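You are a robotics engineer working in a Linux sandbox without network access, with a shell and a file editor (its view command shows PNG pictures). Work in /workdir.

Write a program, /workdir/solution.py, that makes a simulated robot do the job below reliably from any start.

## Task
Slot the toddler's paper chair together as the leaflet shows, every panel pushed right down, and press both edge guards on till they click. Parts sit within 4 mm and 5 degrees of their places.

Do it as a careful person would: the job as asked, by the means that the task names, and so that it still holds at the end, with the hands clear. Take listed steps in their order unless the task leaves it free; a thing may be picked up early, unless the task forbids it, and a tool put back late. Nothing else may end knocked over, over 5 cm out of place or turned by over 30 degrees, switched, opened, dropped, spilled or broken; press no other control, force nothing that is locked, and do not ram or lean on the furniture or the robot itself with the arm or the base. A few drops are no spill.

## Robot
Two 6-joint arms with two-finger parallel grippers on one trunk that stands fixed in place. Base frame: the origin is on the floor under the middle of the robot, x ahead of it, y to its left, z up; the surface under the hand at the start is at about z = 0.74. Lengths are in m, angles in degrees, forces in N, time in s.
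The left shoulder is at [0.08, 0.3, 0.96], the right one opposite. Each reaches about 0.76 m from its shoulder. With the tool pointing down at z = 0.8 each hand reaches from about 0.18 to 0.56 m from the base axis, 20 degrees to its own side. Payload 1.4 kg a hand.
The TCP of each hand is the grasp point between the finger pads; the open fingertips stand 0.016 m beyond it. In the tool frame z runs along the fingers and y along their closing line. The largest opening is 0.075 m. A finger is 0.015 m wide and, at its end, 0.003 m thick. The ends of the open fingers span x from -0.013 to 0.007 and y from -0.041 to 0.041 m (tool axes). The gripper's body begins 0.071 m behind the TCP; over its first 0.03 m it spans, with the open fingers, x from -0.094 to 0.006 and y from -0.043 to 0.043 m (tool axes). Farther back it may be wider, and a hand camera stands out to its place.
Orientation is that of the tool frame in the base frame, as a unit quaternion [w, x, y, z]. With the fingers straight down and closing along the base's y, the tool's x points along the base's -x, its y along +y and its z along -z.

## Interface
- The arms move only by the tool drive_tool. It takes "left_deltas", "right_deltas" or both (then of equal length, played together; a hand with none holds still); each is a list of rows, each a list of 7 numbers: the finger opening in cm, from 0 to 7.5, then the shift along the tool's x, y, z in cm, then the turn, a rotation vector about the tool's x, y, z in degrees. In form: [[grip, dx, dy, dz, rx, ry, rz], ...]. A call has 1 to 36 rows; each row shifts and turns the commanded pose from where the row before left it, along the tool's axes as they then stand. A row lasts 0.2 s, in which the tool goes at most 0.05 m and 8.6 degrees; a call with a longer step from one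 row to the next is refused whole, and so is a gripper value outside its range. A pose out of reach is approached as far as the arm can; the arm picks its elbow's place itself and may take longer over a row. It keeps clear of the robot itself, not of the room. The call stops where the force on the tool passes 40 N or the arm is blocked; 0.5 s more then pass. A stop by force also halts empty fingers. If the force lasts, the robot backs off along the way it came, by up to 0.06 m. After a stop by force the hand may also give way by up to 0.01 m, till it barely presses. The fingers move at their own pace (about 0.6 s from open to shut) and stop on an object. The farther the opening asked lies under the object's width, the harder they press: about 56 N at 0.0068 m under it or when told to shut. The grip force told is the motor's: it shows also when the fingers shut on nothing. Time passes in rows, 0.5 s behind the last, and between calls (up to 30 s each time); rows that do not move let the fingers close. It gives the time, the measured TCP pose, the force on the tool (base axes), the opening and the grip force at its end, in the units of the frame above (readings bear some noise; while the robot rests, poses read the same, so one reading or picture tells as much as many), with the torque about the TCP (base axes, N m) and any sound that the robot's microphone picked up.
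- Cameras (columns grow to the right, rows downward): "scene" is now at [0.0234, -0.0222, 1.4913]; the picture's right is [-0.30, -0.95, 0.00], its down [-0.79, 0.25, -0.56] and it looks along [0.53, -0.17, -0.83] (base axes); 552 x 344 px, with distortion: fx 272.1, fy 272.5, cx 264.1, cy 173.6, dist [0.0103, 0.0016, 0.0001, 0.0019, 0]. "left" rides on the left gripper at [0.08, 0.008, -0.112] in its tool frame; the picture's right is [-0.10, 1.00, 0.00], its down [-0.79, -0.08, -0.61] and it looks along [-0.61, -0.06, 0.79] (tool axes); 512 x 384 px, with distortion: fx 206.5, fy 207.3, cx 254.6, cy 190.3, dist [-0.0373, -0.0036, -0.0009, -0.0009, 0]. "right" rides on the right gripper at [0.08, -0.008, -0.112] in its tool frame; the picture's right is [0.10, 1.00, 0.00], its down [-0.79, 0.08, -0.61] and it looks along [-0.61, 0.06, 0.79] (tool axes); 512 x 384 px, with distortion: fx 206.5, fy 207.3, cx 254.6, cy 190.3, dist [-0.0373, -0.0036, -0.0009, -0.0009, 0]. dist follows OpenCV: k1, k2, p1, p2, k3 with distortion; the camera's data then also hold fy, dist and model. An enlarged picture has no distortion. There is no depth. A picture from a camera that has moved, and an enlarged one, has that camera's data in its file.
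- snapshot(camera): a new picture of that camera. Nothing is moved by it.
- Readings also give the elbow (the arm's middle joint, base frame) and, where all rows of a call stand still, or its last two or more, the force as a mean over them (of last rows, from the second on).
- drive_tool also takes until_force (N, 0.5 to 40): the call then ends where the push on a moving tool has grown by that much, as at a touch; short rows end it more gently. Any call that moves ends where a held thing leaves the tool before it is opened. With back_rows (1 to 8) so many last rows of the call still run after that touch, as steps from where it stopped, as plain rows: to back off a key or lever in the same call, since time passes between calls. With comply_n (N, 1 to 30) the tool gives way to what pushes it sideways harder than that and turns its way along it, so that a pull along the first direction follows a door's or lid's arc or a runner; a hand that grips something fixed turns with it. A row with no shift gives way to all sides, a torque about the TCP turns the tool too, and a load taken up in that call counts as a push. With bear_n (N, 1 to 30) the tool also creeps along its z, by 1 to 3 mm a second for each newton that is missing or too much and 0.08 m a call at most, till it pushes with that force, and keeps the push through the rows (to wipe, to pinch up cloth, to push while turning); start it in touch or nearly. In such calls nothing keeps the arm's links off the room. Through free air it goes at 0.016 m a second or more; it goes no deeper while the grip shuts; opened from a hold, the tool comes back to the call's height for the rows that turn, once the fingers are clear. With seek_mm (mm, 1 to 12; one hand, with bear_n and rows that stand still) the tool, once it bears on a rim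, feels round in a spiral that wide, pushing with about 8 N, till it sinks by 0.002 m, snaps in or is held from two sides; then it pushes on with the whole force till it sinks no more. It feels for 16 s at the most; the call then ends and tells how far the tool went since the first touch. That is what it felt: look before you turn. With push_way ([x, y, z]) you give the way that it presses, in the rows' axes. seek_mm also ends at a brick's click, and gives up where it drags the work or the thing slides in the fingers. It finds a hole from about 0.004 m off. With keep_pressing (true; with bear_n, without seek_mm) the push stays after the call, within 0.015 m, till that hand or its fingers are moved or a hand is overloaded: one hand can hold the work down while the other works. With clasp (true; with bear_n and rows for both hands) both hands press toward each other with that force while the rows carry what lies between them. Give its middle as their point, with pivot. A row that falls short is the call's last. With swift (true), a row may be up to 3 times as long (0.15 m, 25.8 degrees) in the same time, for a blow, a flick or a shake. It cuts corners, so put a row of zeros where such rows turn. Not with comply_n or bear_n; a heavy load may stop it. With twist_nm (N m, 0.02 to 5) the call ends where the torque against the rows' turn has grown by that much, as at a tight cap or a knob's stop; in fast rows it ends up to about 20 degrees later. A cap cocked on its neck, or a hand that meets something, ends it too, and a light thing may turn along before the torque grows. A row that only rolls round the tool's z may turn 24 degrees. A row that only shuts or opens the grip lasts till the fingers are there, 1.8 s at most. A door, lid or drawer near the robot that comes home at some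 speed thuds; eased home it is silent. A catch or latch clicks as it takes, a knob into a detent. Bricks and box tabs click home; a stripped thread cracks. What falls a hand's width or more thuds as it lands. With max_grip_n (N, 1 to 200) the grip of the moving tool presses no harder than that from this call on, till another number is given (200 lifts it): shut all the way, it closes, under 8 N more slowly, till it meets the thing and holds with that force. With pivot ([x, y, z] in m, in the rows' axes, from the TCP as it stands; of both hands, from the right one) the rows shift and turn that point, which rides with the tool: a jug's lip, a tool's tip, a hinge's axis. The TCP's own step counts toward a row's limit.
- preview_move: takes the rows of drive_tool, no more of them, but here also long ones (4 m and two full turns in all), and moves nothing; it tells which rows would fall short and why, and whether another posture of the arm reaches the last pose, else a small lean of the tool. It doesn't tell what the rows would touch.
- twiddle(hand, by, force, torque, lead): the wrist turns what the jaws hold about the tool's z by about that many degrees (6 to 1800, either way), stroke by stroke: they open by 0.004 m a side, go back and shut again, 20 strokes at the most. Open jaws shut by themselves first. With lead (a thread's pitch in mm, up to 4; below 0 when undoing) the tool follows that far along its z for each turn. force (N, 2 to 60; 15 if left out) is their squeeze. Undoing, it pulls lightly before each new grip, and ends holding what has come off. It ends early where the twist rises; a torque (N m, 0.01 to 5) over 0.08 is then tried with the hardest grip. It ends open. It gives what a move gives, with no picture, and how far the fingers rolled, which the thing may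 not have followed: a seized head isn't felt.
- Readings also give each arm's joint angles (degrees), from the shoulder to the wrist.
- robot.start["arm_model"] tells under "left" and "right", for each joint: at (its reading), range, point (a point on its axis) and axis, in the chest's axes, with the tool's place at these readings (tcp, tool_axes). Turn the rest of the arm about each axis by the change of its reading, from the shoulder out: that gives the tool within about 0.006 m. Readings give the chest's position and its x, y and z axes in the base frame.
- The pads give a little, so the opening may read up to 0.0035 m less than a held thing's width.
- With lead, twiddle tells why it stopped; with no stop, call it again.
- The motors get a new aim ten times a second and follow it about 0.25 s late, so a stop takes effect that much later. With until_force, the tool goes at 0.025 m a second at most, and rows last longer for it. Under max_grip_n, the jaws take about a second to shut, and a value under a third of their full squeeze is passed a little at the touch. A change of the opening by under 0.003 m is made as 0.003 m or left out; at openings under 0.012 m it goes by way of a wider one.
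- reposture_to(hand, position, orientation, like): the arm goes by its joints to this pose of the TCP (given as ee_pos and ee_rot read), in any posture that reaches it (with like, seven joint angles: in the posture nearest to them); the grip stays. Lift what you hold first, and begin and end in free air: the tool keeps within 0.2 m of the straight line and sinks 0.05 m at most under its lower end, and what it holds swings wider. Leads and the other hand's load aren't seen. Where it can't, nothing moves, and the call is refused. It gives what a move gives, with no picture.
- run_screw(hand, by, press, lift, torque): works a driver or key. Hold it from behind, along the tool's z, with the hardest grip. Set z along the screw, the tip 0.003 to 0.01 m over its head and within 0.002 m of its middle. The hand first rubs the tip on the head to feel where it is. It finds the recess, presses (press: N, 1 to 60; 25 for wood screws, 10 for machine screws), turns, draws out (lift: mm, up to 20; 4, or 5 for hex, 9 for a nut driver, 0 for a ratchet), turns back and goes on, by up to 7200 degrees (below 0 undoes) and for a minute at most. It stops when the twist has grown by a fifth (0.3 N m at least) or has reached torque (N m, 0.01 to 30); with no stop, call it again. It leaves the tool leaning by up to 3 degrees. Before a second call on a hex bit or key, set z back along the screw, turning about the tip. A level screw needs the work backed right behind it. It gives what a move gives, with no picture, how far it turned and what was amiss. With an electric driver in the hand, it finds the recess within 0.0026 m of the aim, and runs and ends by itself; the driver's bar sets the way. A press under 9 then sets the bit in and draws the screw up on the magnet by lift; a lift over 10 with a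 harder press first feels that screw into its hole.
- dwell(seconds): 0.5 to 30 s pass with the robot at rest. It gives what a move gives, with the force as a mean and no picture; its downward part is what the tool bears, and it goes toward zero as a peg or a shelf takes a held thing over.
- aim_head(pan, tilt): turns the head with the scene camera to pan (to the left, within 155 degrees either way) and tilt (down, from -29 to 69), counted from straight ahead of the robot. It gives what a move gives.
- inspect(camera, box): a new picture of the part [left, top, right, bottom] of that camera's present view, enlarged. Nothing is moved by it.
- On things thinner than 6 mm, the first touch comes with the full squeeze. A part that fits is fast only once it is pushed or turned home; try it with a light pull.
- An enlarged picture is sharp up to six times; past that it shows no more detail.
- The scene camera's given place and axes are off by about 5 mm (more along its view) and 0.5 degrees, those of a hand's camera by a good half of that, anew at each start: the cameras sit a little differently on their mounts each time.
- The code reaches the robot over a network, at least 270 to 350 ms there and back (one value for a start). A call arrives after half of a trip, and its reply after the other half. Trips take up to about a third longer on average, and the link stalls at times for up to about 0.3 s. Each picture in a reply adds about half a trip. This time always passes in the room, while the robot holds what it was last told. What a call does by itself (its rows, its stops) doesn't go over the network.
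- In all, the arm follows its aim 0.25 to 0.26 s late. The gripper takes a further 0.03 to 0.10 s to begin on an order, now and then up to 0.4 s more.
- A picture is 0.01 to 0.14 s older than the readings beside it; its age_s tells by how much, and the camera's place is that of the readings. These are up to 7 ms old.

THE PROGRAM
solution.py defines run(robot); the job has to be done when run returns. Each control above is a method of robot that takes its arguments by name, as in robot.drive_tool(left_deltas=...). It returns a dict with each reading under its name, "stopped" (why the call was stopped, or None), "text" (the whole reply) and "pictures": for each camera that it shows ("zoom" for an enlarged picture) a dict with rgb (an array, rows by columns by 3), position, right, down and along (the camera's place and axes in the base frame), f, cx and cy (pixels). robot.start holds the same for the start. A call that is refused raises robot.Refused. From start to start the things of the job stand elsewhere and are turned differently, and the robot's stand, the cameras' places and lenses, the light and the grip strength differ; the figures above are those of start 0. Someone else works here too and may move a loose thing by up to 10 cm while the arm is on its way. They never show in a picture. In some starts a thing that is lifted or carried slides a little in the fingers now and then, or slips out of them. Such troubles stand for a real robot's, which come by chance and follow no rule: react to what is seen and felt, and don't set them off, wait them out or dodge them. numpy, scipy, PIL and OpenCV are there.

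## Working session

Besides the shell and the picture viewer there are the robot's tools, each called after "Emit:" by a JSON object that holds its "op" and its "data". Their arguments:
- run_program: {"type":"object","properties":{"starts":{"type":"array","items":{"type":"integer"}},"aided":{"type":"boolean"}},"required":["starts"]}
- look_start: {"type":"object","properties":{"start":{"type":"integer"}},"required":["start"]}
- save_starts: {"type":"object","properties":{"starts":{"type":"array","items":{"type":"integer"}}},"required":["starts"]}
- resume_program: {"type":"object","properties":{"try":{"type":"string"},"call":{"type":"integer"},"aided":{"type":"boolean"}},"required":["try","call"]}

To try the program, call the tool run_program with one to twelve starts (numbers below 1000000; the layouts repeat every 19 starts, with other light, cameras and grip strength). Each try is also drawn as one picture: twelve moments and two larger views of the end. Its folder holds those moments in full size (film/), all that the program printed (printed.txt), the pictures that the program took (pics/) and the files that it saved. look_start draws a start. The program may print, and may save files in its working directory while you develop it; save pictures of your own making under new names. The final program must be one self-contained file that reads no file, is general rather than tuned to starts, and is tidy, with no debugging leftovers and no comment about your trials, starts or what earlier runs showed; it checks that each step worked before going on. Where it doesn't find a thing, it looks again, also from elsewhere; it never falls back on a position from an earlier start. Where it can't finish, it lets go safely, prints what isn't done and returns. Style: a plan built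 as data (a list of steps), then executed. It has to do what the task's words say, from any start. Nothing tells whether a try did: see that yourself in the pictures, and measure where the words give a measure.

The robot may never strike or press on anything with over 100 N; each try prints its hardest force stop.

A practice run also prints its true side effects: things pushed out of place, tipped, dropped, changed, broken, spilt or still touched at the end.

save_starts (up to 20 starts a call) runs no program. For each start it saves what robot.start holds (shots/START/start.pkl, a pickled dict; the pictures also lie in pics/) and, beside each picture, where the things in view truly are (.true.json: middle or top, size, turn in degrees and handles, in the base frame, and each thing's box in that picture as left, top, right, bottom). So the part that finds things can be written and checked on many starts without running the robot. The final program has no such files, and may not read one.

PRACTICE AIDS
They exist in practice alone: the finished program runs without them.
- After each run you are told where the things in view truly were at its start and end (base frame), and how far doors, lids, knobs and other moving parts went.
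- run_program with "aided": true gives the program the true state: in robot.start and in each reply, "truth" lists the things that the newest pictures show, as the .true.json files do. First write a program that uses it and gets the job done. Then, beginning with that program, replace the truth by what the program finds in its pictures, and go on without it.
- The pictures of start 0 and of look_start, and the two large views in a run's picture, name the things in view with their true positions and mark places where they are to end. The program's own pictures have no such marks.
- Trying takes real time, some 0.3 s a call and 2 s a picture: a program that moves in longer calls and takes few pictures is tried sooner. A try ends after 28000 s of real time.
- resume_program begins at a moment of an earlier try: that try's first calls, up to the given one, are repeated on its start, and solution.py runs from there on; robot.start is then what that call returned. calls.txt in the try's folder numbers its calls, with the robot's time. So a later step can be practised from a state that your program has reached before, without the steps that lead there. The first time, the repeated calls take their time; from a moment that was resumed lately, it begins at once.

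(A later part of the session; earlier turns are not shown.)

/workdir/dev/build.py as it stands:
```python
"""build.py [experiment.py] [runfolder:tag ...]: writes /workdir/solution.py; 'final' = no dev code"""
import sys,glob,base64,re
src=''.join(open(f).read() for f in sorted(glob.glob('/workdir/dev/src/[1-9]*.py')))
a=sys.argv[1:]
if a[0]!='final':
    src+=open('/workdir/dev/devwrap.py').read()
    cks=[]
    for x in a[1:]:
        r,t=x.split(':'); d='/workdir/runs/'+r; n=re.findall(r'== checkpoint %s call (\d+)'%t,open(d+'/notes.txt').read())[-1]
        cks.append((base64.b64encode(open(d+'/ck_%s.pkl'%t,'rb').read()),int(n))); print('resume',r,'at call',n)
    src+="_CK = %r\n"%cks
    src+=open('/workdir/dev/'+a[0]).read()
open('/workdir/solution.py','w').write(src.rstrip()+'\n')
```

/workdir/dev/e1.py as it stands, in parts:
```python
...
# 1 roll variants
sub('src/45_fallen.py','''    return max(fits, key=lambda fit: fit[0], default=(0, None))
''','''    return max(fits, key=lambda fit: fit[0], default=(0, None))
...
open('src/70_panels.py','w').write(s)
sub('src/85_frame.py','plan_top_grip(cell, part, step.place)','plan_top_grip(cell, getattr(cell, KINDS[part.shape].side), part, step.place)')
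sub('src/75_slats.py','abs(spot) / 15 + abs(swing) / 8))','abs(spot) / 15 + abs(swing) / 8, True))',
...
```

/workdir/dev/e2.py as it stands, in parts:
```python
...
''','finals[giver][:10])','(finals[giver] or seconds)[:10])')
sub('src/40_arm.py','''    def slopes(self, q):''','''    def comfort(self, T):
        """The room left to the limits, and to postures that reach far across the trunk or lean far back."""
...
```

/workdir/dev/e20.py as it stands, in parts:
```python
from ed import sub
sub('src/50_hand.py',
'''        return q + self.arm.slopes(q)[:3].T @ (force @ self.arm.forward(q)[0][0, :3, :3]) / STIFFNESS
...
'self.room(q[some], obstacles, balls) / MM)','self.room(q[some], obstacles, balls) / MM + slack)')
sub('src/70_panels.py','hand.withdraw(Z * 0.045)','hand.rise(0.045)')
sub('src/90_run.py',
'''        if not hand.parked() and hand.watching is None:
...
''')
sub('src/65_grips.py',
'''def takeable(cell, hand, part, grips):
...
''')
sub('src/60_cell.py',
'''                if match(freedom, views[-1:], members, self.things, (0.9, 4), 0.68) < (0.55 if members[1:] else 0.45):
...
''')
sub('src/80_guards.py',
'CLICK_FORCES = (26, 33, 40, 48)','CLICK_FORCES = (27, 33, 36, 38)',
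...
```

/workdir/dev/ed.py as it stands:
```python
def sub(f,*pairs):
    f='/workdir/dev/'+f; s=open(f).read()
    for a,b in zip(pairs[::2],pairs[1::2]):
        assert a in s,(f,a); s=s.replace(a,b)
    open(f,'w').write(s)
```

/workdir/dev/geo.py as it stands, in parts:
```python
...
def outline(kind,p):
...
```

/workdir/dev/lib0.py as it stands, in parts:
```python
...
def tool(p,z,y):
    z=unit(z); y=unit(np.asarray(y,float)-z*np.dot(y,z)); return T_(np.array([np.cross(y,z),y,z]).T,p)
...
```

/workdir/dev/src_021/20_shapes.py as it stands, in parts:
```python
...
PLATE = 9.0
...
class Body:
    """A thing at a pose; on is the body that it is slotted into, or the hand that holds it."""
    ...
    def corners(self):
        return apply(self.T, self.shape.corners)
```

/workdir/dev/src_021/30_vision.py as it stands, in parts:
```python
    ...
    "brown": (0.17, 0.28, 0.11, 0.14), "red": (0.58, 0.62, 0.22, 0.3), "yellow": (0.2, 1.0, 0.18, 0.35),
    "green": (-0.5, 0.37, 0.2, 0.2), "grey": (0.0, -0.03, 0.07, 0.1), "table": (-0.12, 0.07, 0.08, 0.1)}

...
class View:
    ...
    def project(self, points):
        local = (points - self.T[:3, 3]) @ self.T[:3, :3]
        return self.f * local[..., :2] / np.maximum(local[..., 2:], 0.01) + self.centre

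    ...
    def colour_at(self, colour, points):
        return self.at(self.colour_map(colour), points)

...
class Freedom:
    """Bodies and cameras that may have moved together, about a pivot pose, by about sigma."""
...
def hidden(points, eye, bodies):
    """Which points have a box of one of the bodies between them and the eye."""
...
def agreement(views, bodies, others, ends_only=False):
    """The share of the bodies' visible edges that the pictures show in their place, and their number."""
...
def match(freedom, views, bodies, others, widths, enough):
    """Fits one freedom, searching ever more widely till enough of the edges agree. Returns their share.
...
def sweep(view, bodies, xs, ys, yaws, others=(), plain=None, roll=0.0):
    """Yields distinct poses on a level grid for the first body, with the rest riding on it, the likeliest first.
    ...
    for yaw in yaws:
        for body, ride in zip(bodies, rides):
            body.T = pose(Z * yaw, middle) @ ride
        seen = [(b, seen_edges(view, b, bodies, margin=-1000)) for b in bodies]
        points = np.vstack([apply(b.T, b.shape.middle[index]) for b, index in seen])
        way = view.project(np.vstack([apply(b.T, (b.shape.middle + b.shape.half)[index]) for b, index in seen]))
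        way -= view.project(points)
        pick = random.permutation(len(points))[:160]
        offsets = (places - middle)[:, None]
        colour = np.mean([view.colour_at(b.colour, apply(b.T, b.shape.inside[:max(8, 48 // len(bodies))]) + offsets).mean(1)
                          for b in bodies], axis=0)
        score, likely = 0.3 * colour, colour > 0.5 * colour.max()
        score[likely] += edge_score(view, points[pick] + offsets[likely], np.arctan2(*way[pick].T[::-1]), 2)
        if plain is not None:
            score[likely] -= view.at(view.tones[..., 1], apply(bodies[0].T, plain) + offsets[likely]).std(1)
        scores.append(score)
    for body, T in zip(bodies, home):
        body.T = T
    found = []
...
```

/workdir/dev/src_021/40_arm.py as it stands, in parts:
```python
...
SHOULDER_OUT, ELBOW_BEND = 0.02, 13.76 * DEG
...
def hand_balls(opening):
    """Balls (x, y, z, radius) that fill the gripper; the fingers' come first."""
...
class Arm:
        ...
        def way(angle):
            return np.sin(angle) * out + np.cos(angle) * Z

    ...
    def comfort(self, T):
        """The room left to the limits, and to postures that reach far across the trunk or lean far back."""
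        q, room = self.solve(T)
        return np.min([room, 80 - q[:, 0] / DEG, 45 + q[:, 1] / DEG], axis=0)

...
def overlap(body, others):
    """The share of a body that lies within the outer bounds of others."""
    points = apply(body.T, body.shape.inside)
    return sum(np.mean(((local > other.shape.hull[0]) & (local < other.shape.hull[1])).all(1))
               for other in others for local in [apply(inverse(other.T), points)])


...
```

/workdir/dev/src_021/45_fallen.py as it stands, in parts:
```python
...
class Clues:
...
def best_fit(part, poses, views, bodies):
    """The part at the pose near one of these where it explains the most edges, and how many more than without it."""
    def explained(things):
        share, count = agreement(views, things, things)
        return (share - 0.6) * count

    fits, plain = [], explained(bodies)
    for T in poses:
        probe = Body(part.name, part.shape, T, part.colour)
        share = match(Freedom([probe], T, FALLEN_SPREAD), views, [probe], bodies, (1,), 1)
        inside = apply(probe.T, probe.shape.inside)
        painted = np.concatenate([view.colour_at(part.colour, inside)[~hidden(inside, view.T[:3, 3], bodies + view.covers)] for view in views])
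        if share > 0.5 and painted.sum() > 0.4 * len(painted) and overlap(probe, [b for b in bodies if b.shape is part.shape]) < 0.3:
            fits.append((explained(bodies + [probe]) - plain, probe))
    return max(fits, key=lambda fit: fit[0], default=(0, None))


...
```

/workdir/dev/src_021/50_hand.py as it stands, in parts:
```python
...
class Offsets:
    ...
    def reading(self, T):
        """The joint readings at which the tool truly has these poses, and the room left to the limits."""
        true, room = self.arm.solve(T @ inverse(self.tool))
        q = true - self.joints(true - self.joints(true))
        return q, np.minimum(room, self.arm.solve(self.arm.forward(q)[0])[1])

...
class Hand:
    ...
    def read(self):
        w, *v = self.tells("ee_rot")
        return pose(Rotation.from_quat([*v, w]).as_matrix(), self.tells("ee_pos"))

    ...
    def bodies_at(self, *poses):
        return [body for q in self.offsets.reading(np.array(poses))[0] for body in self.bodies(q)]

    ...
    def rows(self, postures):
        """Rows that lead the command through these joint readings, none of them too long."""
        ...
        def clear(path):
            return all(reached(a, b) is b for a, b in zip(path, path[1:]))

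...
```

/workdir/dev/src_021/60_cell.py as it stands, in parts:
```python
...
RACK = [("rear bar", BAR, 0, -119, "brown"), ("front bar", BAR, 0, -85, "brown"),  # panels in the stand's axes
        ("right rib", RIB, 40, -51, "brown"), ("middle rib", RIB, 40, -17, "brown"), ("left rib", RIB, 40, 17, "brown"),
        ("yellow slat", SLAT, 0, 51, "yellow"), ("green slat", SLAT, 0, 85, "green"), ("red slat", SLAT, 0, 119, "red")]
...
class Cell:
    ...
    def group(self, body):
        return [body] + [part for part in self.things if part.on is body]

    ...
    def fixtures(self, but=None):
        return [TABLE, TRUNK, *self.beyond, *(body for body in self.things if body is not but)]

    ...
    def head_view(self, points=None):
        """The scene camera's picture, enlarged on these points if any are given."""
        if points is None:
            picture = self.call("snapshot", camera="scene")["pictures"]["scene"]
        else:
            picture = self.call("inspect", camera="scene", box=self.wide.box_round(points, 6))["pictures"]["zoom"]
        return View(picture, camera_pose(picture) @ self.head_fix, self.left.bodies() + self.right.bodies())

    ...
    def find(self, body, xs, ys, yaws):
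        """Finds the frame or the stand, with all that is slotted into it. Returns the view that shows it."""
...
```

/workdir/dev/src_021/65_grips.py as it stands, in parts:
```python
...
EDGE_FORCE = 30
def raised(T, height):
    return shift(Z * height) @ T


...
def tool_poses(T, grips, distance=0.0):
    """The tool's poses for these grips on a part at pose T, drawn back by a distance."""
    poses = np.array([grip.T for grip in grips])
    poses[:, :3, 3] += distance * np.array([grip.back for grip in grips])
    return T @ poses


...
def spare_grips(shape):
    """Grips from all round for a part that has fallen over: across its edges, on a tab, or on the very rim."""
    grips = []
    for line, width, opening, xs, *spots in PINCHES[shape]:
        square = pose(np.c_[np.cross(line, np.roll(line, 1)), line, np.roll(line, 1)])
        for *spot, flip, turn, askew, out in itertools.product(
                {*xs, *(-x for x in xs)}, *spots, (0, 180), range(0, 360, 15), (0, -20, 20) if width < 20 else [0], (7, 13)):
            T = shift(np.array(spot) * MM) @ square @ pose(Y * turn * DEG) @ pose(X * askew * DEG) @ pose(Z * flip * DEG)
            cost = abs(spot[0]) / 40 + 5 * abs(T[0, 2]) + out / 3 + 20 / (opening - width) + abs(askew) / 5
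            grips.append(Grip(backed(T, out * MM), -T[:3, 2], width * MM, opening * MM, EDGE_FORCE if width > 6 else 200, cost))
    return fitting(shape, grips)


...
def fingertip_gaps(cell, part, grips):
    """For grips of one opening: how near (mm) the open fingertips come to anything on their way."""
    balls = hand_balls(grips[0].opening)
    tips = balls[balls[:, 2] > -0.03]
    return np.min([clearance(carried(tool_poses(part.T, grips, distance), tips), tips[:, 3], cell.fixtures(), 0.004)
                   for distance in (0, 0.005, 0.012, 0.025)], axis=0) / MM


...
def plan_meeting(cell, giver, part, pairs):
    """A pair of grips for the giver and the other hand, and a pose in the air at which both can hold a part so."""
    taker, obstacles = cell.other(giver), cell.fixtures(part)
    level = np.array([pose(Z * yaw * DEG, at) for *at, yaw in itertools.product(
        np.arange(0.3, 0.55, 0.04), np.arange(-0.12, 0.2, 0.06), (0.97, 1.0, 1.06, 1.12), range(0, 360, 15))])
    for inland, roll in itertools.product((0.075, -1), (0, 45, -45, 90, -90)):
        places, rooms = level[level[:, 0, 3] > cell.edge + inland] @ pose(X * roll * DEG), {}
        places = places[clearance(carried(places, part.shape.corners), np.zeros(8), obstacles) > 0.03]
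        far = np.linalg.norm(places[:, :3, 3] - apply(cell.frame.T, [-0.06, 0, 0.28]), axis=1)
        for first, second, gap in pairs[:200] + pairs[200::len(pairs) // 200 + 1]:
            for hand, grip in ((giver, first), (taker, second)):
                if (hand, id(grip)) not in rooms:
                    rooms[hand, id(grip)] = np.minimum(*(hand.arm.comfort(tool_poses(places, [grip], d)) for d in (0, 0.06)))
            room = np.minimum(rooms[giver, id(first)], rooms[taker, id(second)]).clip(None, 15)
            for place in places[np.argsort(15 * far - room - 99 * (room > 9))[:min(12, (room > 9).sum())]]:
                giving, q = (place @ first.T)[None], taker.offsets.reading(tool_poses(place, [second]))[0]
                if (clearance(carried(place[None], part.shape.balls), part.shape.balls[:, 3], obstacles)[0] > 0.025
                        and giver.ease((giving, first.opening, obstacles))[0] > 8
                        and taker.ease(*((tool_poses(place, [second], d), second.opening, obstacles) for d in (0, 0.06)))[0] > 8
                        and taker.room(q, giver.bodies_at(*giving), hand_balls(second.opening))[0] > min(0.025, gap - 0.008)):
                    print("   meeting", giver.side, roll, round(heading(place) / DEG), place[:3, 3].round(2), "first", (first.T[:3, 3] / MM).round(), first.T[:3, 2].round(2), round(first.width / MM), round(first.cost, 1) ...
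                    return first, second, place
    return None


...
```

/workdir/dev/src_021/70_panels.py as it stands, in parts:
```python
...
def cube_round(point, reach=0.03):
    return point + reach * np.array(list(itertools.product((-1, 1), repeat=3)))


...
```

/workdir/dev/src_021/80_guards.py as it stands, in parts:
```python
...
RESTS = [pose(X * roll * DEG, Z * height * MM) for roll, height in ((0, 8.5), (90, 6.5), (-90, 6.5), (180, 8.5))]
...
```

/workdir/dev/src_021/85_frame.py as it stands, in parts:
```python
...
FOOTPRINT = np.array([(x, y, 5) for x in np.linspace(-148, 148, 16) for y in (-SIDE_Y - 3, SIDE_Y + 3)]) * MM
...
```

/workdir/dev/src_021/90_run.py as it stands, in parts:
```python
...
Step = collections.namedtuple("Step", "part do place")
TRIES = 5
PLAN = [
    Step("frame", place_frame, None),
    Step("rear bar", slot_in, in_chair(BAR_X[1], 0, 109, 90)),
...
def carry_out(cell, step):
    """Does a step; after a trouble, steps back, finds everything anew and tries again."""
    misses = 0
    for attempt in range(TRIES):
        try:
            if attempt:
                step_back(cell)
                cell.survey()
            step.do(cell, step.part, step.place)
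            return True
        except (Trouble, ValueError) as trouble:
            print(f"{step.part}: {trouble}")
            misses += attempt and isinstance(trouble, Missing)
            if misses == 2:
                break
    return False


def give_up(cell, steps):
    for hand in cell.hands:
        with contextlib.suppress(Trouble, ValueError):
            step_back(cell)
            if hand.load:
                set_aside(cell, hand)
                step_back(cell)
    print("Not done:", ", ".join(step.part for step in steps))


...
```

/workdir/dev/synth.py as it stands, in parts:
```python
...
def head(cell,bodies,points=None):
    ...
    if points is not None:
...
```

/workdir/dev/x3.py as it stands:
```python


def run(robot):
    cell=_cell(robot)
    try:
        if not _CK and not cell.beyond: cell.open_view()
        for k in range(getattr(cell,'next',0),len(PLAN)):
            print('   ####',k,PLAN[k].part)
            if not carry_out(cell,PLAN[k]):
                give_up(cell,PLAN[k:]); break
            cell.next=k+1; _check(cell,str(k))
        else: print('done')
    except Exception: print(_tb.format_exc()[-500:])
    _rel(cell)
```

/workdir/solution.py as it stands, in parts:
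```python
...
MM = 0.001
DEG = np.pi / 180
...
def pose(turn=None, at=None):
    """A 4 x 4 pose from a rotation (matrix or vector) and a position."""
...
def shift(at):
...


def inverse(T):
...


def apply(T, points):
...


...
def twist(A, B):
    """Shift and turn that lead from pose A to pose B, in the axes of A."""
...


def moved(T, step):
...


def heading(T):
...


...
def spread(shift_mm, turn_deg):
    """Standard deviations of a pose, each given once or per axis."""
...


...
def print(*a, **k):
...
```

```bash
cd /workdir/dev; python3 - <<'E'
import glob,re
for f in sorted(glob.glob('src/[1-9]*.py')):
    L=open(f).read().split('\n'); out=[]
    for l in L:
        if (re.match(r'\s*print\("   ',l) or re.match(r'\s*(def )?tell\(',l)) and not l.endswith('# dev'): l+='  # dev'
        out.append(l)
    open(f,'w').write('\n'.join(out))
E
grep -n '# dev' src/*.py | wc -l; awk 'length > 120 && !/# dev$/ {print FILENAME":"FNR": "$0}' src/*.py | sed 's/src\///'
```

```text
25
20_shapes.py:41:         ends = [along * a + across * (middle - thick / 2) + up * low, along * b + across * (middle + thick / 2) + up * high]
30_vision.py:35:         return np.c_[(np.reshape(pixels, (-1, 2)) - self.centre) / self.f, np.ones(np.size(pixels) // 2)] @ self.T[:3, :3].T
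30_vision.py:55:             self.maps[colour] = np.exp(-0.5 * (((r - g - warm) / warm_off) ** 2 + ((g - b - pale) / pale_off) ** 2) ** 2)
30_vision.py:237:     """For pieces of edge: where they are, their normals in the picture, how far off the picture's edge is, its weight."""
30_vision.py:247:     offsets = steps[best] + 0.25 * (after - before) / np.maximum(2 * here - before - after, 1e-6) * (clear[rows, best] > 0)
30_vision.py:322:         colour = np.mean([view.colour_at(b.colour, apply(b.T, b.shape.inside[:max(8, 48 // len(bodies))]) + offsets).mean(1)
40_arm.py:31:         boxes += [((back - 1, front + 1), sorted((s * (half - 1), s * (half + thick + 1))), (z1, z0 + 2)) for s in (-1, 1)]
40_arm.py:89:         q = np.c_[-self.sign * np.arctan2(out[:, 1], out[:, 0]), lift, bend + ELBOW_BEND, tip - lift - bend - ELBOW_BEND,
45_fallen.py:90:         lengths = (np.linalg.norm(ways, axis=2) * np.linalg.norm(eyes, axis=1, keepdims=True) / (view.f * 0.004)).clip(0, 1)
45_fallen.py:102:     guesses = random.normal(size=(count, 5)) * [scatter, scatter, 8 * scatter, 0.45, 9] + [*part.T[:2, 3], heading(part.T), 0, 0]
45_fallen.py:134:         painted = np.concatenate([view.colour_at(part.colour, inside)[~hidden(inside, view.T[:3, 3], bodies + view.covers)] for view in views])
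45_fallen.py:135:         if share > 0.5 and painted.sum() > 0.4 * len(painted) and overlap(probe, [b for b in bodies if b.shape is part.shape]) < 0.3:
50_hand.py:59:         gram = (rows @ rows.T * np.kron(alike, np.ones((6, 6))) + np.kron(np.ones((count, count)), np.diag(self.TOOL ** 2)))
50_hand.py:127:                 self.command = moved(start, way * (twist(start, self.read())[:3] @ way[:3] / max(way[:3] @ way[:3], 1e-9)).clip(0, 1))
50_hand.py:167:         ways = [share * height * (Z - slant * self.cell.frame.T[:3, 0]) for share in (1, 0.6, 0.3) for slant in (0, 0.5, 1.2)]
50_hand.py:184:         self.command = moved(self.command, lag * np.clip(np.linalg.norm(lag * [1, 1, 1, 0.2, 0.2, 0.2]) / 0.012, 0.1, 1))
50_hand.py:257:         """Corners of a short, low and clear path between two joint readings, with the load over the table if that can be."""
50_hand.py:307:         targets = start + (goal - start) * random.uniform(-0.1, 1.1) + random.normal(size=(30, 6)) * min(0.7, 0.15 + turn / 150)
60_cell.py:44:         return [Body(name, shape, self.stand.T @ shift([x * MM, y * MM, PLATE * MM - shape.hull[0, 2]]), colour, self.stand)
60_cell.py:121:         freedoms.append(Freedom([tool, *near, *(v.covers[0] for v in near), *held], tool.T, spread(3 + 5 * doubt, 0.9 + 1.4 * doubt)))
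60_cell.py:129:             match(singles[-1], views, held, self.things, (0.4, 1, 2.5) if plain else (0.1, 1, 2.5), 0.8 if plain else 0.5)
60_cell.py:193:         views = [self.find(self.frame, np.arange(0.28, 0.7, 0.008), np.arange(-0.28, 0.3, 0.008), np.arange(-42, 43, 3))]
60_cell.py:197:         freedoms = [Freedom(self.group(b), b.T, spread([8, 8, 0.1], [0.01, 0.01, 1.5])) for b in (self.frame, self.stand)]
60_cell.py:210:         places = sweep(self.wide, [probe], np.arange(0.24, 0.7, 0.008), np.arange(-0.75, self.frame.T[1, 3] - 0.1, 0.005),
60_cell.py:223:             if overlap(channel, found) < 0.05 and agreement([view], [channel], self.things)[0] > (0.68 if self.lost else 0.6):
60_cell.py:248:         views = [self.head_view(cube_round(np.r_[part.T[:2, 3], 0.8], np.array([0.13 + scatter, 0.13 + scatter, 0.04])))]
60_cell.py:292:         inner = apply(self.frame.T, list(itertools.product(np.linspace(-0.13, -0.02, 9), np.linspace(-0.06, 0.06, 9), [0])))
65_grips.py:24:     BAR: [(X, 52, 56, [30], [0], (22, 38)), (X, 22, 26, [135], [0], (-38, -15)), (Y, 6, 20, (30, 90, 139), [0], (40, -40))],
65_grips.py:82:                 {*xs, *(-x for x in xs)}, *spots, (0, 180), range(0, 360, 15), (0, -20, 20) if width < 20 else [0], (7, 13)):
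65_grips.py:83:             T = shift(np.array(spot) * MM) @ square @ pose(Y * turn * DEG) @ pose(X * askew * DEG) @ pose(Z * flip * DEG)
65_grips.py:85:             grips.append(Grip(backed(T, out * MM), -T[:3, 2], width * MM, opening * MM, EDGE_FORCE if width > 6 else 200, cost))
65_grips.py:184:         shifts = np.vstack([np.linspace(aside / 2, aside, 5) + Z * 0.008, aside + np.outer(np.arange(0.01, 0.1, 0.005), Z)])
65_grips.py:189:     return max((apply(pose(Z * turn * DEG), X * far) for far in (0, 0.015, 0.03, 0.045) for turn in range(0, 360, 30)), key=merit)
65_grips.py:220:     """Those grips with which a hand can pick a part up, with some slack (mm) to brush past things. Tight ones cost more."""
65_grips.py:228:                    for grip, e, gap in zip(some, ease, fingertip_gaps(cell, part, some)) if e > 3 - slack / 2 and gap > -0.7 - slack / 3]
65_grips.py:259:                     rooms[hand, id(grip)] = np.minimum(*(hand.arm.comfort(tool_poses(places, [grip], d)) for d in (0, 0.06)))
65_grips.py:265:                         and taker.ease(*((tool_poses(place, [second], d), second.opening, obstacles) for d in (0, 0.06)))[0] > 8
65_grips.py:266:                         and taker.room(q, giver.bodies_at(*giving), hand_balls(second.opening))[0] > min(0.025, gap - 0.008)):
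70_panels.py:140:                         @ shift([0.002, 0, -0.015] if tilt < 45 else [-0.005, 0, -0.007]) for spot, tilt, spin in options])
70_panels.py:141:     poses, costs = part.T @ touches, np.array([abs(tilt) / 30 + abs(spot - best_spot) / 40 for spot, tilt, _ in options])
80_guards.py:32:     return sorted((spot for spot, depth in zip(spots, depths) if depth > 0 and 60 < len(spot) * (depth / MM / view.f) ** 2 < 2500),
80_guards.py:49:     """For a guard on its side: how much plainer a seam shows next to its closed edge, where it belongs, than opposite."""
80_guards.py:52:     tones = cv2.remap(view.tones[..., 1], view.project(points).reshape(-1, 29, 2).astype(np.float32), None, cv2.INTER_LINEAR)
80_guards.py:59:     """The pose of a guard, on any of its faces at about a spot, that best explains the picture; and how well, up to 1."""
80_guards.py:61:     pixels = np.argwhere(cv2.fillConvexPoly(np.zeros(view.size[::-1]), cv2.convexHull(outline.astype(np.int32)), 1))[:, ::-1]
80_guards.py:110:     """Finds the guards that lie loose: at the stand's front, farther round, and where the chair hides them from the head."""
80_guards.py:152:               for (x, y), yaw, rest in itertools.product(spots, range(0, 360, 20), RESTS[:3]) if x < -100 or yaw % 60 == 0]
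80_guards.py:157:         ease = hand.ease((raised(some, 0.035), width + 0.024, []), (some, width + 0.024, obstacles)).reshape(len(rests), -1)
85_frame.py:11:         return max(hand.ease((raised(poses, 0.03), 0.03, []), (poses, 0.03, cell.fixtures())).max() for hand in cell.hands)
85_frame.py:30:     outline = np.vstack([FOOTPRINT, FOOTPRINT + Z * 0.035, *(apply(inverse(home), part.corners()) for part in chair[1:])])
85_frame.py:67:         ease = hand.ease((raised(cell.frame.T @ grips, 0.075), 0.026, []), (cell.frame.T @ grips, 0.026, cell.fixtures()),
85_frame.py:69:         choices += [(e - abs(tilt - 20) / 20 + x / 50, hand, grip) for e, grip, (x, tilt, _) in zip(ease, grips, options)]
90_run.py:9:     share = match(Freedom([probe], probe.T, spread([1, 1, 2], 0.6)), [cell.head_view(part.corners())], [probe], others, (0.3, 1), 0.8)
90_run.py:74:     places = np.array([pose(Z * yaw * DEG, [x, y, 0]) @ pose(rest[:3, :3]) for rest in (RESTS[0], part.T) for x, y, yaw in itertools.product(
```

```bash
cd /workdir/dev; cp -r src src_021b; cat > tidy1.py <<'E'
from ed import sub
sub('src/20_shapes.py',
'''        ends = [along * a + across * (middle - thick / 2) + up * low, along * b + across * (middle + thick / 2) + up * high]
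''','''        ends = [along * a + across * (middle - thick / 2) + up * low,
                along * b + across * (middle + thick / 2) + up * high]
''')
sub('src/30_vision.py',
''', "grey": (0.0, -0.03, 0.07, 0.1), "table": (-0.12, 0.07, 0.08, 0.1)}''',''', "grey": (0.0, -0.03, 0.07, 0.1)}''',
'''        return np.c_[(np.reshape(pixels, (-1, 2)) - self.centre) / self.f, np.ones(np.size(pixels) // 2)] @ self.T[:3, :3].T
''','''        slopes = (np.reshape(pixels, (-1, 2)) - self.centre) / self.f
        return np.c_[slopes, np.ones(len(slopes))] @ self.T[:3, :3].T
''',
'''            self.maps[colour] = np.exp(-0.5 * (((r - g - warm) / warm_off) ** 2 + ((g - b - pale) / pale_off) ** 2) ** 2)
''','''            unlike = ((r - g - warm) / warm_off) ** 2 + ((g - b - pale) / pale_off) ** 2
            self.maps[colour] = np.exp(-0.5 * unlike ** 2)
''',
'''For pieces of edge: where they are, their normals in the picture, how far off the picture's edge is, its weight.''','''For pieces of edge: their places, their normals in the picture, how far off the picture's edge is, its weight.''',
'''    offsets = steps[best] + 0.25 * (after - before) / np.maximum(2 * here - before - after, 1e-6) * (clear[rows, best] > 0)
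    return points, normals, offsets, clear[rows, best]
''','''    peak = 0.25 * (after - before) / np.maximum(2 * here - before - after, 1e-6)
    return points, normals, steps[best] + peak * (clear[rows, best] > 0), clear[rows, best]
''',
'''        offsets = (places - middle)[:, None]
        colour = np.mean([view.colour_at(b.colour, apply(b.T, b.shape.inside[:max(8, 48 // len(bodies))]) + offsets).mean(1)
''','''        offsets, count = (places - middle)[:, None], max(8, 48 // len(bodies))
        colour = np.mean([view.colour_at(b.colour, apply(b.T, b.shape.inside[:count]) + offsets).mean(1)
''')
sub('src/40_arm.py',
'''        boxes += [((back - 1, front + 1), sorted((s * (half - 1), s * (half + thick + 1))), (z1, z0 + 2)) for s in (-1, 1)]
''','''        boxes += [((back - 1, front + 1), sorted((s * (half - 1), s * (half + thick + 1))), (z1, z0 + 2))
                  for s in (-1, 1)]
''',
'''lift, bend + ELBOW_BEND, tip - lift - bend - ELBOW_BEND,
''','''lift, bend + ELBOW_BEND,
                  tip - lift - bend - ELBOW_BEND,
''')
sub('src/45_fallen.py',
'''        lengths = (np.linalg.norm(ways, axis=2) * np.linalg.norm(eyes, axis=1, keepdims=True) / (view.f * 0.004)).clip(0, 1)
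''','''        distances = np.linalg.norm(eyes, axis=1, keepdims=True)
        lengths = (np.linalg.norm(ways, axis=2) * distances / (view.f * 0.004)).clip(0, 1)
''',
'''    guesses = random.normal(size=(count, 5)) * [scatter, scatter, 8 * scatter, 0.45, 9] + [*part.T[:2, 3], heading(part.T), 0, 0]
''','''    guesses = random.normal(size=(count, 5)) * [scatter, scatter, 8 * scatter, 0.45, 9]
    guesses[:, :3] += [*part.T[:2, 3], heading(part.T)]
''',
'''    fits, plain = [], explained(bodies)
''','''    fits, plain, twins = [], explained(bodies), [body for body in bodies if body.shape is part.shape]
''',
'''        painted = np.concatenate([view.colour_at(part.colour, inside)[~hidden(inside, view.T[:3, 3], bodies + view.covers)] for view in views])
        if share > 0.5 and painted.sum() > 0.4 * len(painted) and overlap(probe, [b for b in bodies if b.shape is part.shape]) < 0.3:
''','''        painted = np.concatenate([view.colour_at(part.colour, inside)[shown] for view in views
                                  for shown in [~hidden(inside, view.T[:3, 3], bodies + view.covers)]])
        if share > 0.5 and painted.sum() > 0.4 * len(painted) and overlap(probe, twins) < 0.3:
''')
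sub('src/50_hand.py',
'''        gram = (rows @ rows.T * np.kron(alike, np.ones((6, 6))) + np.kron(np.ones((count, count)), np.diag(self.TOOL ** 2)))
''','''        gram = rows @ rows.T * np.kron(alike, np.ones((6, 6)))
        gram += np.kron(np.ones((count, count)), np.diag(self.TOOL ** 2))
''',
'''                self.command = moved(start, way * (twist(start, self.read())[:3] @ way[:3] / max(way[:3] @ way[:3], 1e-9)).clip(0, 1))
''','''                share = twist(start, self.read())[:3] @ way[:3] / max(way[:3] @ way[:3], 1e-9)
                self.command = moved(start, way * share.clip(0, 1))
''',
'''        ways = [share * height * (Z - slant * self.cell.frame.T[:3, 0]) for share in (1, 0.6, 0.3) for slant in (0, 0.5, 1.2)]
''','''        ways = [share * height * (Z - slant * self.cell.frame.T[:3, 0])
                for share in (1, 0.6, 0.3) for slant in (0, 0.5, 1.2)]
''',
'''        self.command = moved(self.command, lag * np.clip(np.linalg.norm(lag * [1, 1, 1, 0.2, 0.2, 0.2]) / 0.012, 0.1, 1))
''','''        share = np.linalg.norm(lag * [1, 1, 1, 0.2, 0.2, 0.2]) / 0.012
        self.command = moved(self.command, lag * np.clip(share, 0.1, 1))
''',
'''Corners of a short, low and clear path between two joint readings, with the load over the table if that can be.''','''Corners of a short, low and clear path between two joint readings, with the load over the table if it can.''',
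'''        targets = start + (goal - start) * random.uniform(-0.1, 1.1) + random.normal(size=(30, 6)) * min(0.7, 0.15 + turn / 150)
        targets = targets.clip(*arm.span)
''','''        between = start + (goal - start) * random.uniform(-0.1, 1.1)
        targets = (between + random.normal(size=(30, 6)) * min(0.7, 0.15 + turn / 150)).clip(*arm.span)
''')
sub('src/60_cell.py',
'''        return [Body(name, shape, self.stand.T @ shift([x * MM, y * MM, PLATE * MM - shape.hull[0, 2]]), colour, self.stand)
                for name, shape, x, y, colour in RACK]
''','''        return [Body(name, shape, self.stand.T @ shift([x * MM, y * MM, PLATE * MM - shape.hull[0, 2]]), colour,
                     self.stand) for name, shape, x, y, colour in RACK]
''',
'''        freedoms.append(Freedom([tool, *near, *(v.covers[0] for v in near), *held], tool.T, spread(3 + 5 * doubt, 0.9 + 1.4 * doubt)))
''','''        riding = [tool, *near, *(view.covers[0] for view in near), *held]
        freedoms.append(Freedom(riding, tool.T, spread(3 + 5 * doubt, 0.9 + 1.4 * doubt)))
''',
'''            match(singles[-1], views, held, self.things, (0.4, 1, 2.5) if plain else (0.1, 1, 2.5), 0.8 if plain else 0.5)
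''','''            match(singles[-1], views, held, self.things, (0.4 if plain else 0.1, 1, 2.5), 0.8 if plain else 0.5)
''',
'''        views = [self.find(self.frame, np.arange(0.28, 0.7, 0.008), np.arange(-0.28, 0.3, 0.008), np.arange(-42, 43, 3))]
        views.append(self.find(self.stand, np.arange(0.26, 0.7, 0.01), self.frame.T[1, 3] + np.arange(0.22, 0.5, 0.006),
                               np.arange(-27, 28, 3)))
''','''        views = [self.find(self.frame, np.arange(0.28, 0.7, 0.008), np.arange(-0.28, 0.3, 0.008),
                           np.arange(-42, 43, 3))]
        views.append(self.find(self.stand, np.arange(0.26, 0.7, 0.01), self.frame.T[1, 3] + np.arange(0.22, 0.5, 0.006),
                               np.arange(-27, 28, 3)))
''',
'''        freedoms = [Freedom(self.group(b), b.T, spread([8, 8, 0.1], [0.01, 0.01, 1.5])) for b in (self.frame, self.stand)]
''','''        freedoms = [Freedom(self.group(body), body.T, spread([8, 8, 0.1], [0.01, 0.01, 1.5]))
                    for body in (self.frame, self.stand)]
''',
'''        places = sweep(self.wide, [probe], np.arange(0.24, 0.7, 0.008), np.arange(-0.75, self.frame.T[1, 3] - 0.1, 0.005),
                       np.arange(-45, 46, 3) * DEG, self.things[:], top)
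''','''        xs, ys = np.arange(0.24, 0.7, 0.008), np.arange(-0.75, self.frame.T[1, 3] - 0.1, 0.005)
        places = sweep(self.wide, [probe], xs, ys, np.arange(-45, 46, 3) * DEG, self.things[:], top)
''',
'''            if overlap(channel, found) < 0.05 and agreement([view], [channel], self.things)[0] > (0.68 if self.lost else 0.6):
''','''            share = agreement([view], [channel], self.things)[0]
            if overlap(channel, found) < 0.05 and share > (0.68 if self.lost else 0.6):
''',
'''        views = [self.head_view(cube_round(np.r_[part.T[:2, 3], 0.8], np.array([0.13 + scatter, 0.13 + scatter, 0.04])))]
''','''        views = [self.head_view(cube_round(np.r_[part.T[:2, 3], 0.8], np.r_[0.13 + scatter, 0.13 + scatter, 0.04]))]
''',
'''        inner = apply(self.frame.T, list(itertools.product(np.linspace(-0.13, -0.02, 9), np.linspace(-0.06, 0.06, 9), [0])))
''','''        inner = apply(self.frame.T, [(x, y, 0) for x in np.linspace(-0.13, -0.02, 9)
                                     for y in np.linspace(-0.06, 0.06, 9)])
''')
sub('src/65_grips.py',
'''(-38, -15)), (Y, 6, 20, (30, 90, 139), [0], (40, -40))],
''','''(-38, -15)),
          (Y, 6, 20, (30, 90, 139), [0], (40, -40))],
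''',
'''        for *spot, flip, turn, askew, out in itertools.product(
                {*xs, *(-x for x in xs)}, *spots, (0, 180), range(0, 360, 15), (0, -20, 20) if width < 20 else [0], (7, 13)):
            T = shift(np.array(spot) * MM) @ square @ pose(Y * turn * DEG) @ pose(X * askew * DEG) @ pose(Z * flip * DEG)
''','''        skews, force = (0, -20, 20) if width < 20 else [0], EDGE_FORCE if width > 6 else 200
        for *spot, flip, turn, askew, out in itertools.product(
                {*xs, *(-x for x in xs)}, *spots, (0, 180), range(0, 360, 15), skews, (7, 13)):
            T = shift(np.array(spot) * MM) @ square @ pose(Y * turn * DEG)
            T = T @ pose(X * askew * DEG) @ pose(Z * flip * DEG)
''',
'''opening * MM, EDGE_FORCE if width > 6 else 200, cost))''','''opening * MM, force, cost))''',
'''        shifts = np.vstack([np.linspace(aside / 2, aside, 5) + Z * 0.008, aside + np.outer(np.arange(0.01, 0.1, 0.005), Z)])
''','''        shifts = np.vstack([np.linspace(aside / 2, aside, 5) + Z * 0.008,
                            aside + np.outer(np.arange(0.01, 0.1, 0.005), Z)])
''',
'''    return max((apply(pose(Z * turn * DEG), X * far) for far in (0, 0.015, 0.03, 0.045) for turn in range(0, 360, 30)), key=merit)
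''','''    return max((apply(pose(Z * turn * DEG), X * far) for far in (0, 0.015, 0.03, 0.045) for turn in range(0, 360, 30)),
               key=merit)
''',
'''Those grips with which a hand can pick a part up, with some slack (mm) to brush past things. Tight ones cost more.''','''The grips with which a hand can pick a part up, with slack (mm) to brush past things. Tight ones cost more.''',
'''                   for grip, e, gap in zip(some, ease, fingertip_gaps(cell, part, some)) if e > 3 - slack / 2 and gap > -0.7 - slack / 3]
''','''                   for grip, e, gap in zip(some, ease, fingertip_gaps(cell, part, some))
                   if e > 3 - slack / 2 and gap > -0.7 - slack / 3]
''',
'''                    rooms[hand, id(grip)] = np.minimum(*(hand.arm.comfort(tool_poses(places, [grip], d)) for d in (0, 0.06)))
''','''                    rooms[hand, id(grip)] = np.minimum(*(hand.arm.comfort(tool_poses(places, [grip], distance))
                                                         for distance in (0, 0.06)))
''',
'''                giving, q = (place @ first.T)[None], taker.offsets.reading(tool_poses(place, [second]))[0]
''','''                giving, taking = (place @ first.T)[None], [tool_poses(place, [second], d) for d in (0, 0.06)]
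                q, balls = taker.offsets.reading(taking[0])[0], hand_balls(second.opening)
''',
'''taker.ease(*((tool_poses(place, [second], d), second.opening, obstacles) for d in (0, 0.06)))[0] > 8''','''taker.ease(*((poses, second.opening, obstacles) for poses in taking))[0] > 8''',
'''giver.bodies_at(*giving), hand_balls(second.opening))[0]''','''giver.bodies_at(*giving), balls)[0]''')
sub('src/70_panels.py',
'''else [-0.005, 0, -0.007]) for spot, tilt, spin in options])
    poses, costs = part.T @ touches, np.array([abs(tilt) / 30 + abs(spot - best_spot) / 40 for spot, tilt, _ in options])
''','''else [-0.005, 0, -0.007])
                        for spot, tilt, spin in options])
    poses = part.T @ touches
    costs = np.array([abs(tilt) / 30 + abs(spot - best_spot) / 40 for spot, tilt, _ in options])
''')
sub('src/80_guards.py',
'''    return sorted((spot for spot, depth in zip(spots, depths) if depth > 0 and 60 < len(spot) * (depth / MM / view.f) ** 2 < 2500),
                  key=len, reverse=True)
''','''    return sorted((spot for spot, depth in zip(spots, depths)
                   if depth > 0 and 60 < len(spot) * (depth / MM / view.f) ** 2 < 2500), key=len, reverse=True)
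''',
'''For a guard on its side: how much plainer a seam shows next to its closed edge, where it belongs, than opposite.''','''For a guard on its side: how much plainer a seam shows by its closed edge, where it belongs, than opposite.''',
'''    tones = cv2.remap(view.tones[..., 1], view.project(points).reshape(-1, 29, 2).astype(np.float32), None, cv2.INTER_LINEAR)
    tones = tones.mean(1).reshape(2, -1)
''','''    pixels = view.project(points).reshape(-1, 29, 2).astype(np.float32)
    tones = cv2.remap(view.tones[..., 1], pixels, None, cv2.INTER_LINEAR).mean(1).reshape(2, -1)
''',
'''The pose of a guard, on any of its faces at about a spot, that best explains the picture; and how well, up to 1.''','''How well (up to 1) a guard on any of its faces at about a spot explains the picture, and its best pose.''',
'''    pixels = np.argwhere(cv2.fillConvexPoly(np.zeros(view.size[::-1]), cv2.convexHull(outline.astype(np.int32)), 1))[:, ::-1]
''','''    mask = cv2.fillConvexPoly(np.zeros(view.size[::-1]), cv2.convexHull(outline.astype(np.int32)), 1)
    pixels = np.argwhere(mask)[:, ::-1]
''',
'''Finds the guards that lie loose: at the stand's front, farther round, and where the chair hides them from the head.''','''Finds the loose guards: at the stand's front, farther round, and where the chair hides them from the head.''',
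'''range(0, 360, 20), RESTS[:3]) if x < -100 or yaw % 60 == 0]
''','''range(0, 360, 20), RESTS[:3])
              if x < -100 or yaw % 60 == 0]
''',
'''        ease = hand.ease((raised(some, 0.035), width + 0.024, []), (some, width + 0.024, obstacles)).reshape(len(rests), -1)
''','''        ease = hand.ease((raised(some, 0.035), width + 0.024, []), (some, width + 0.024, obstacles))
        ease = ease.reshape(len(rests), -1)
''')
sub('src/85_frame.py',
'''        return max(hand.ease((raised(poses, 0.03), 0.03, []), (poses, 0.03, cell.fixtures())).max() for hand in cell.hands)
''','''        stations = (raised(poses, 0.03), 0.03, []), (poses, 0.03, cell.fixtures())
        return max(hand.ease(*stations).max() for hand in cell.hands)
''',
'''    outline = np.vstack([FOOTPRINT, FOOTPRINT + Z * 0.035, *(apply(inverse(home), part.corners()) for part in chair[1:])])
''','''    outline = np.vstack([FOOTPRINT, FOOTPRINT + Z * 0.035, *(apply(inverse(home), b.corners()) for b in chair[1:])])
''',
'''        ease = hand.ease((raised(cell.frame.T @ grips, 0.075), 0.026, []), (cell.frame.T @ grips, 0.026, cell.fixtures()),
                         (goal @ grips, 0.026, others))
        choices += [(e - abs(tilt - 20) / 20 + x / 50, hand, grip) for e, grip, (x, tilt, _) in zip(ease, grips, options)]
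''','''        ease = hand.ease((raised(cell.frame.T @ grips, 0.075), 0.026, []),
                         (cell.frame.T @ grips, 0.026, cell.fixtures()), (goal @ grips, 0.026, others))
        choices += [(e - abs(tilt - 20) / 20 + x / 50, hand, grip)
                    for e, grip, (x, tilt, _) in zip(ease, grips, options)]
''')
sub('src/90_run.py',
'''    share = match(Freedom([probe], probe.T, spread([1, 1, 2], 0.6)), [cell.head_view(part.corners())], [probe], others, (0.3, 1), 0.8)
''','''    view = cell.head_view(part.corners())
    share = match(Freedom([probe], probe.T, spread([1, 1, 2], 0.6)), [view], [probe], others, (0.3, 1), 0.8)
''',
'''    places = np.array([pose(Z * yaw * DEG, [x, y, 0]) @ pose(rest[:3, :3]) for rest in (RESTS[0], part.T) for x, y, yaw in itertools.product(
        np.arange(cell.edge + 0.1, 0.62, 0.04), np.arange(-0.6, 0.6, 0.04), range(0, 360, 30))])
''','''    xs, ys = np.arange(cell.edge + 0.1, 0.62, 0.04), np.arange(-0.6, 0.6, 0.04)
    places = np.array([pose(Z * yaw * DEG, [x, y, 0]) @ pose(rest[:3, :3])
                       for rest, x, y, yaw in itertools.product((RESTS[0], part.T), xs, ys, range(0, 360, 30))])
''',
'except (Trouble, ValueError) as trouble:','except MISHAPS as trouble:',
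'with contextlib.suppress(Trouble, ValueError):','with contextlib.suppress(*MISHAPS):',
'''TRIES = 5
''','''TRIES = 5
MISHAPS = Trouble, ValueError, IndexError  # the latter two come from searches that find nothing
''')
E
python3 tidy1.py; awk 'length > 120 && !/# dev$/ {print FILENAME":"FNR": "length}' src/*.py
python3 - <<'E'
s=open('/workdir/dev/build.py').read()
s=s.replace("if a[0]!='final':","if a[0]=='final':\n    src=re.sub(r'    def tell\\(.*# dev\\n.*# dev\\n\\n','',src)\n    src=''.join(l for l in src.splitlines(True) if not l.rstrip().endswith('# dev'))\nelse:")
open('/workdir/dev/build.py','w').write(s)
E
python3 build.py final; python3 -m pyflakes ../solution.py 2>&1 | head; python3 -c "import ast;ast.parse(open('/workdir/solution.py').read())"; grep -n 'print(' ../solution.py; wc -l ../solution.py; cat t76.py | head -40
```

```text
python3.13: No module named pyflakes
2666:            print(f"{step.part}: {trouble}")
2680:    print("Not done:", ", ".join(step.part for step in steps))
2689:    print("The chair is slotted together and both guards have clicked on.")
2689 ../solution.py
from sim import *
dv.find_guards=lambda c:c.waiting("guard"); dv._check=lambda *a:None; dv._rel=lambda c:None
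dv._cell=lambda r:new(n); dv._layout=lambda r:n%19; dv.PLAN[-1]=dv.PLAN[-1]._replace(do=lambda *a:None)
r0=Hand.route; out=[]
def route(h,a,b,*k):
    t0=time.process_time(); p=r0(h,a,b,*k)
    if h.load:
        x=(h.offsets.true(h.paced(p))[0]@h.hold[:,3])[:,0]-h.cell.edge
        out.append('%s%s %d/%d/%d%s%s'%(h.load.name[:3],'!' if k else '',x[0]*1e3,x.min()*1e3,x[-1]*1e3,'c%d'%len(p) if len(p)>2 else '',' t%d'%(time.process_time()-t0) if time.process_time()-t0>3 else ''))
    return p
Hand.route=route
def pr(*a,**k):
    s=' '.join(map(str,a))
    if not s.startswith('   '): out.append(s[-300:])
    elif 'aside' in s: out.append(s.strip())
    elif 'meeting' in s: out.append('M'+s[11:42].split('first')[0])
dv.print=pr
exec(open('x3.py').read(),dv.__dict__)
for n in map(int,sys.argv[1:]):
    out.clear(); dv.run(None); print(n,'; '.join(dict.fromkeys(out)))
```

```bash
cd /workdir/dev; cat > lint.py <<'E'
import ast,re,collections,builtins
s=open('/workdir/solution.py').read(); t=ast.parse(s)
words=collections.Counter(re.findall(r'[A-Za-z_]\w*',s))
names=set()
for n in ast.walk(t):
    if isinstance(n,(ast.FunctionDef,ast.ClassDef)): names.add(n.name)
    if isinstance(n,ast.Name) and isinstance(n.ctx,ast.Store): names.add(n.id)
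    if isinstance(n,ast.Attribute) and isinstance(n.ctx,ast.Store): names.add(n.attr)
    if isinstance(n,ast.arg): names.add(n.arg)
print('once:',[n for n in names if words[n]==1])
loads={n.id for n in ast.walk(t) if isinstance(n,ast.Name) and isinstance(n.ctx,ast.Load)}
print('undefined:',[n for n in loads if n not in names and not hasattr(builtins,n)])
for f in ast.walk(t):
    if isinstance(f,ast.FunctionDef):
        st={n.id for n in ast.walk(f) if isinstance(n,ast.Name) and isinstance(n.ctx,ast.Store)}|{a.arg for a in f.args.args}
        ld={n.id for n in ast.walk(f) if isinstance(n,ast.Name) and isinstance(n.ctx,ast.Load)}
        u=st-ld-{'_','self'}
        if u: print(f.name,u)
E
python3 lint.py; python3 build.py x3.py; (time python3 t76.py 9) 2>&1 | cut -c1-1500 | tail -5
```

```text
once: ['run']
undefined: ['contextlib', 'Rotation', 'refusal', 'itertools', 'np', 'collections', 'trouble', 'cv2', 'functools']
look_at_seat {'place'}
press_down {'place'}
9 rea 209/71/83c8 t4; fro 184/8/8c5; rig 229/80/80c4; mid 222/82/83c6; lef 223/71/86c5; cha 233/8/8c7 t3; cha 222/58/58c9; cha 212/108/108c5; cha 204/142/158c10 t5; Mleft 0 -30 [ 0.42 -0.06  0.97] ; gre 187/85/85c6; gre 94/94/200c5; Mleft 0 -60 [0.42 0.06 0.97] fir; yel 200/85/85c7; yel 91/91/222c8; red 184/85/85c5; red 96/96/244c5; gua 61/7/7c7; gua 18/18/242c4; gua 75/14/14c5; gua 17/17/254c4; done

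real	2m55.092s
user	2m53.402s
sys	0m6.191s
```

```bash
cd /workdir/dev; rm -rf src_021; mv src_021b src_021pre; cp -r src src_021
```

```text
(no output)
```

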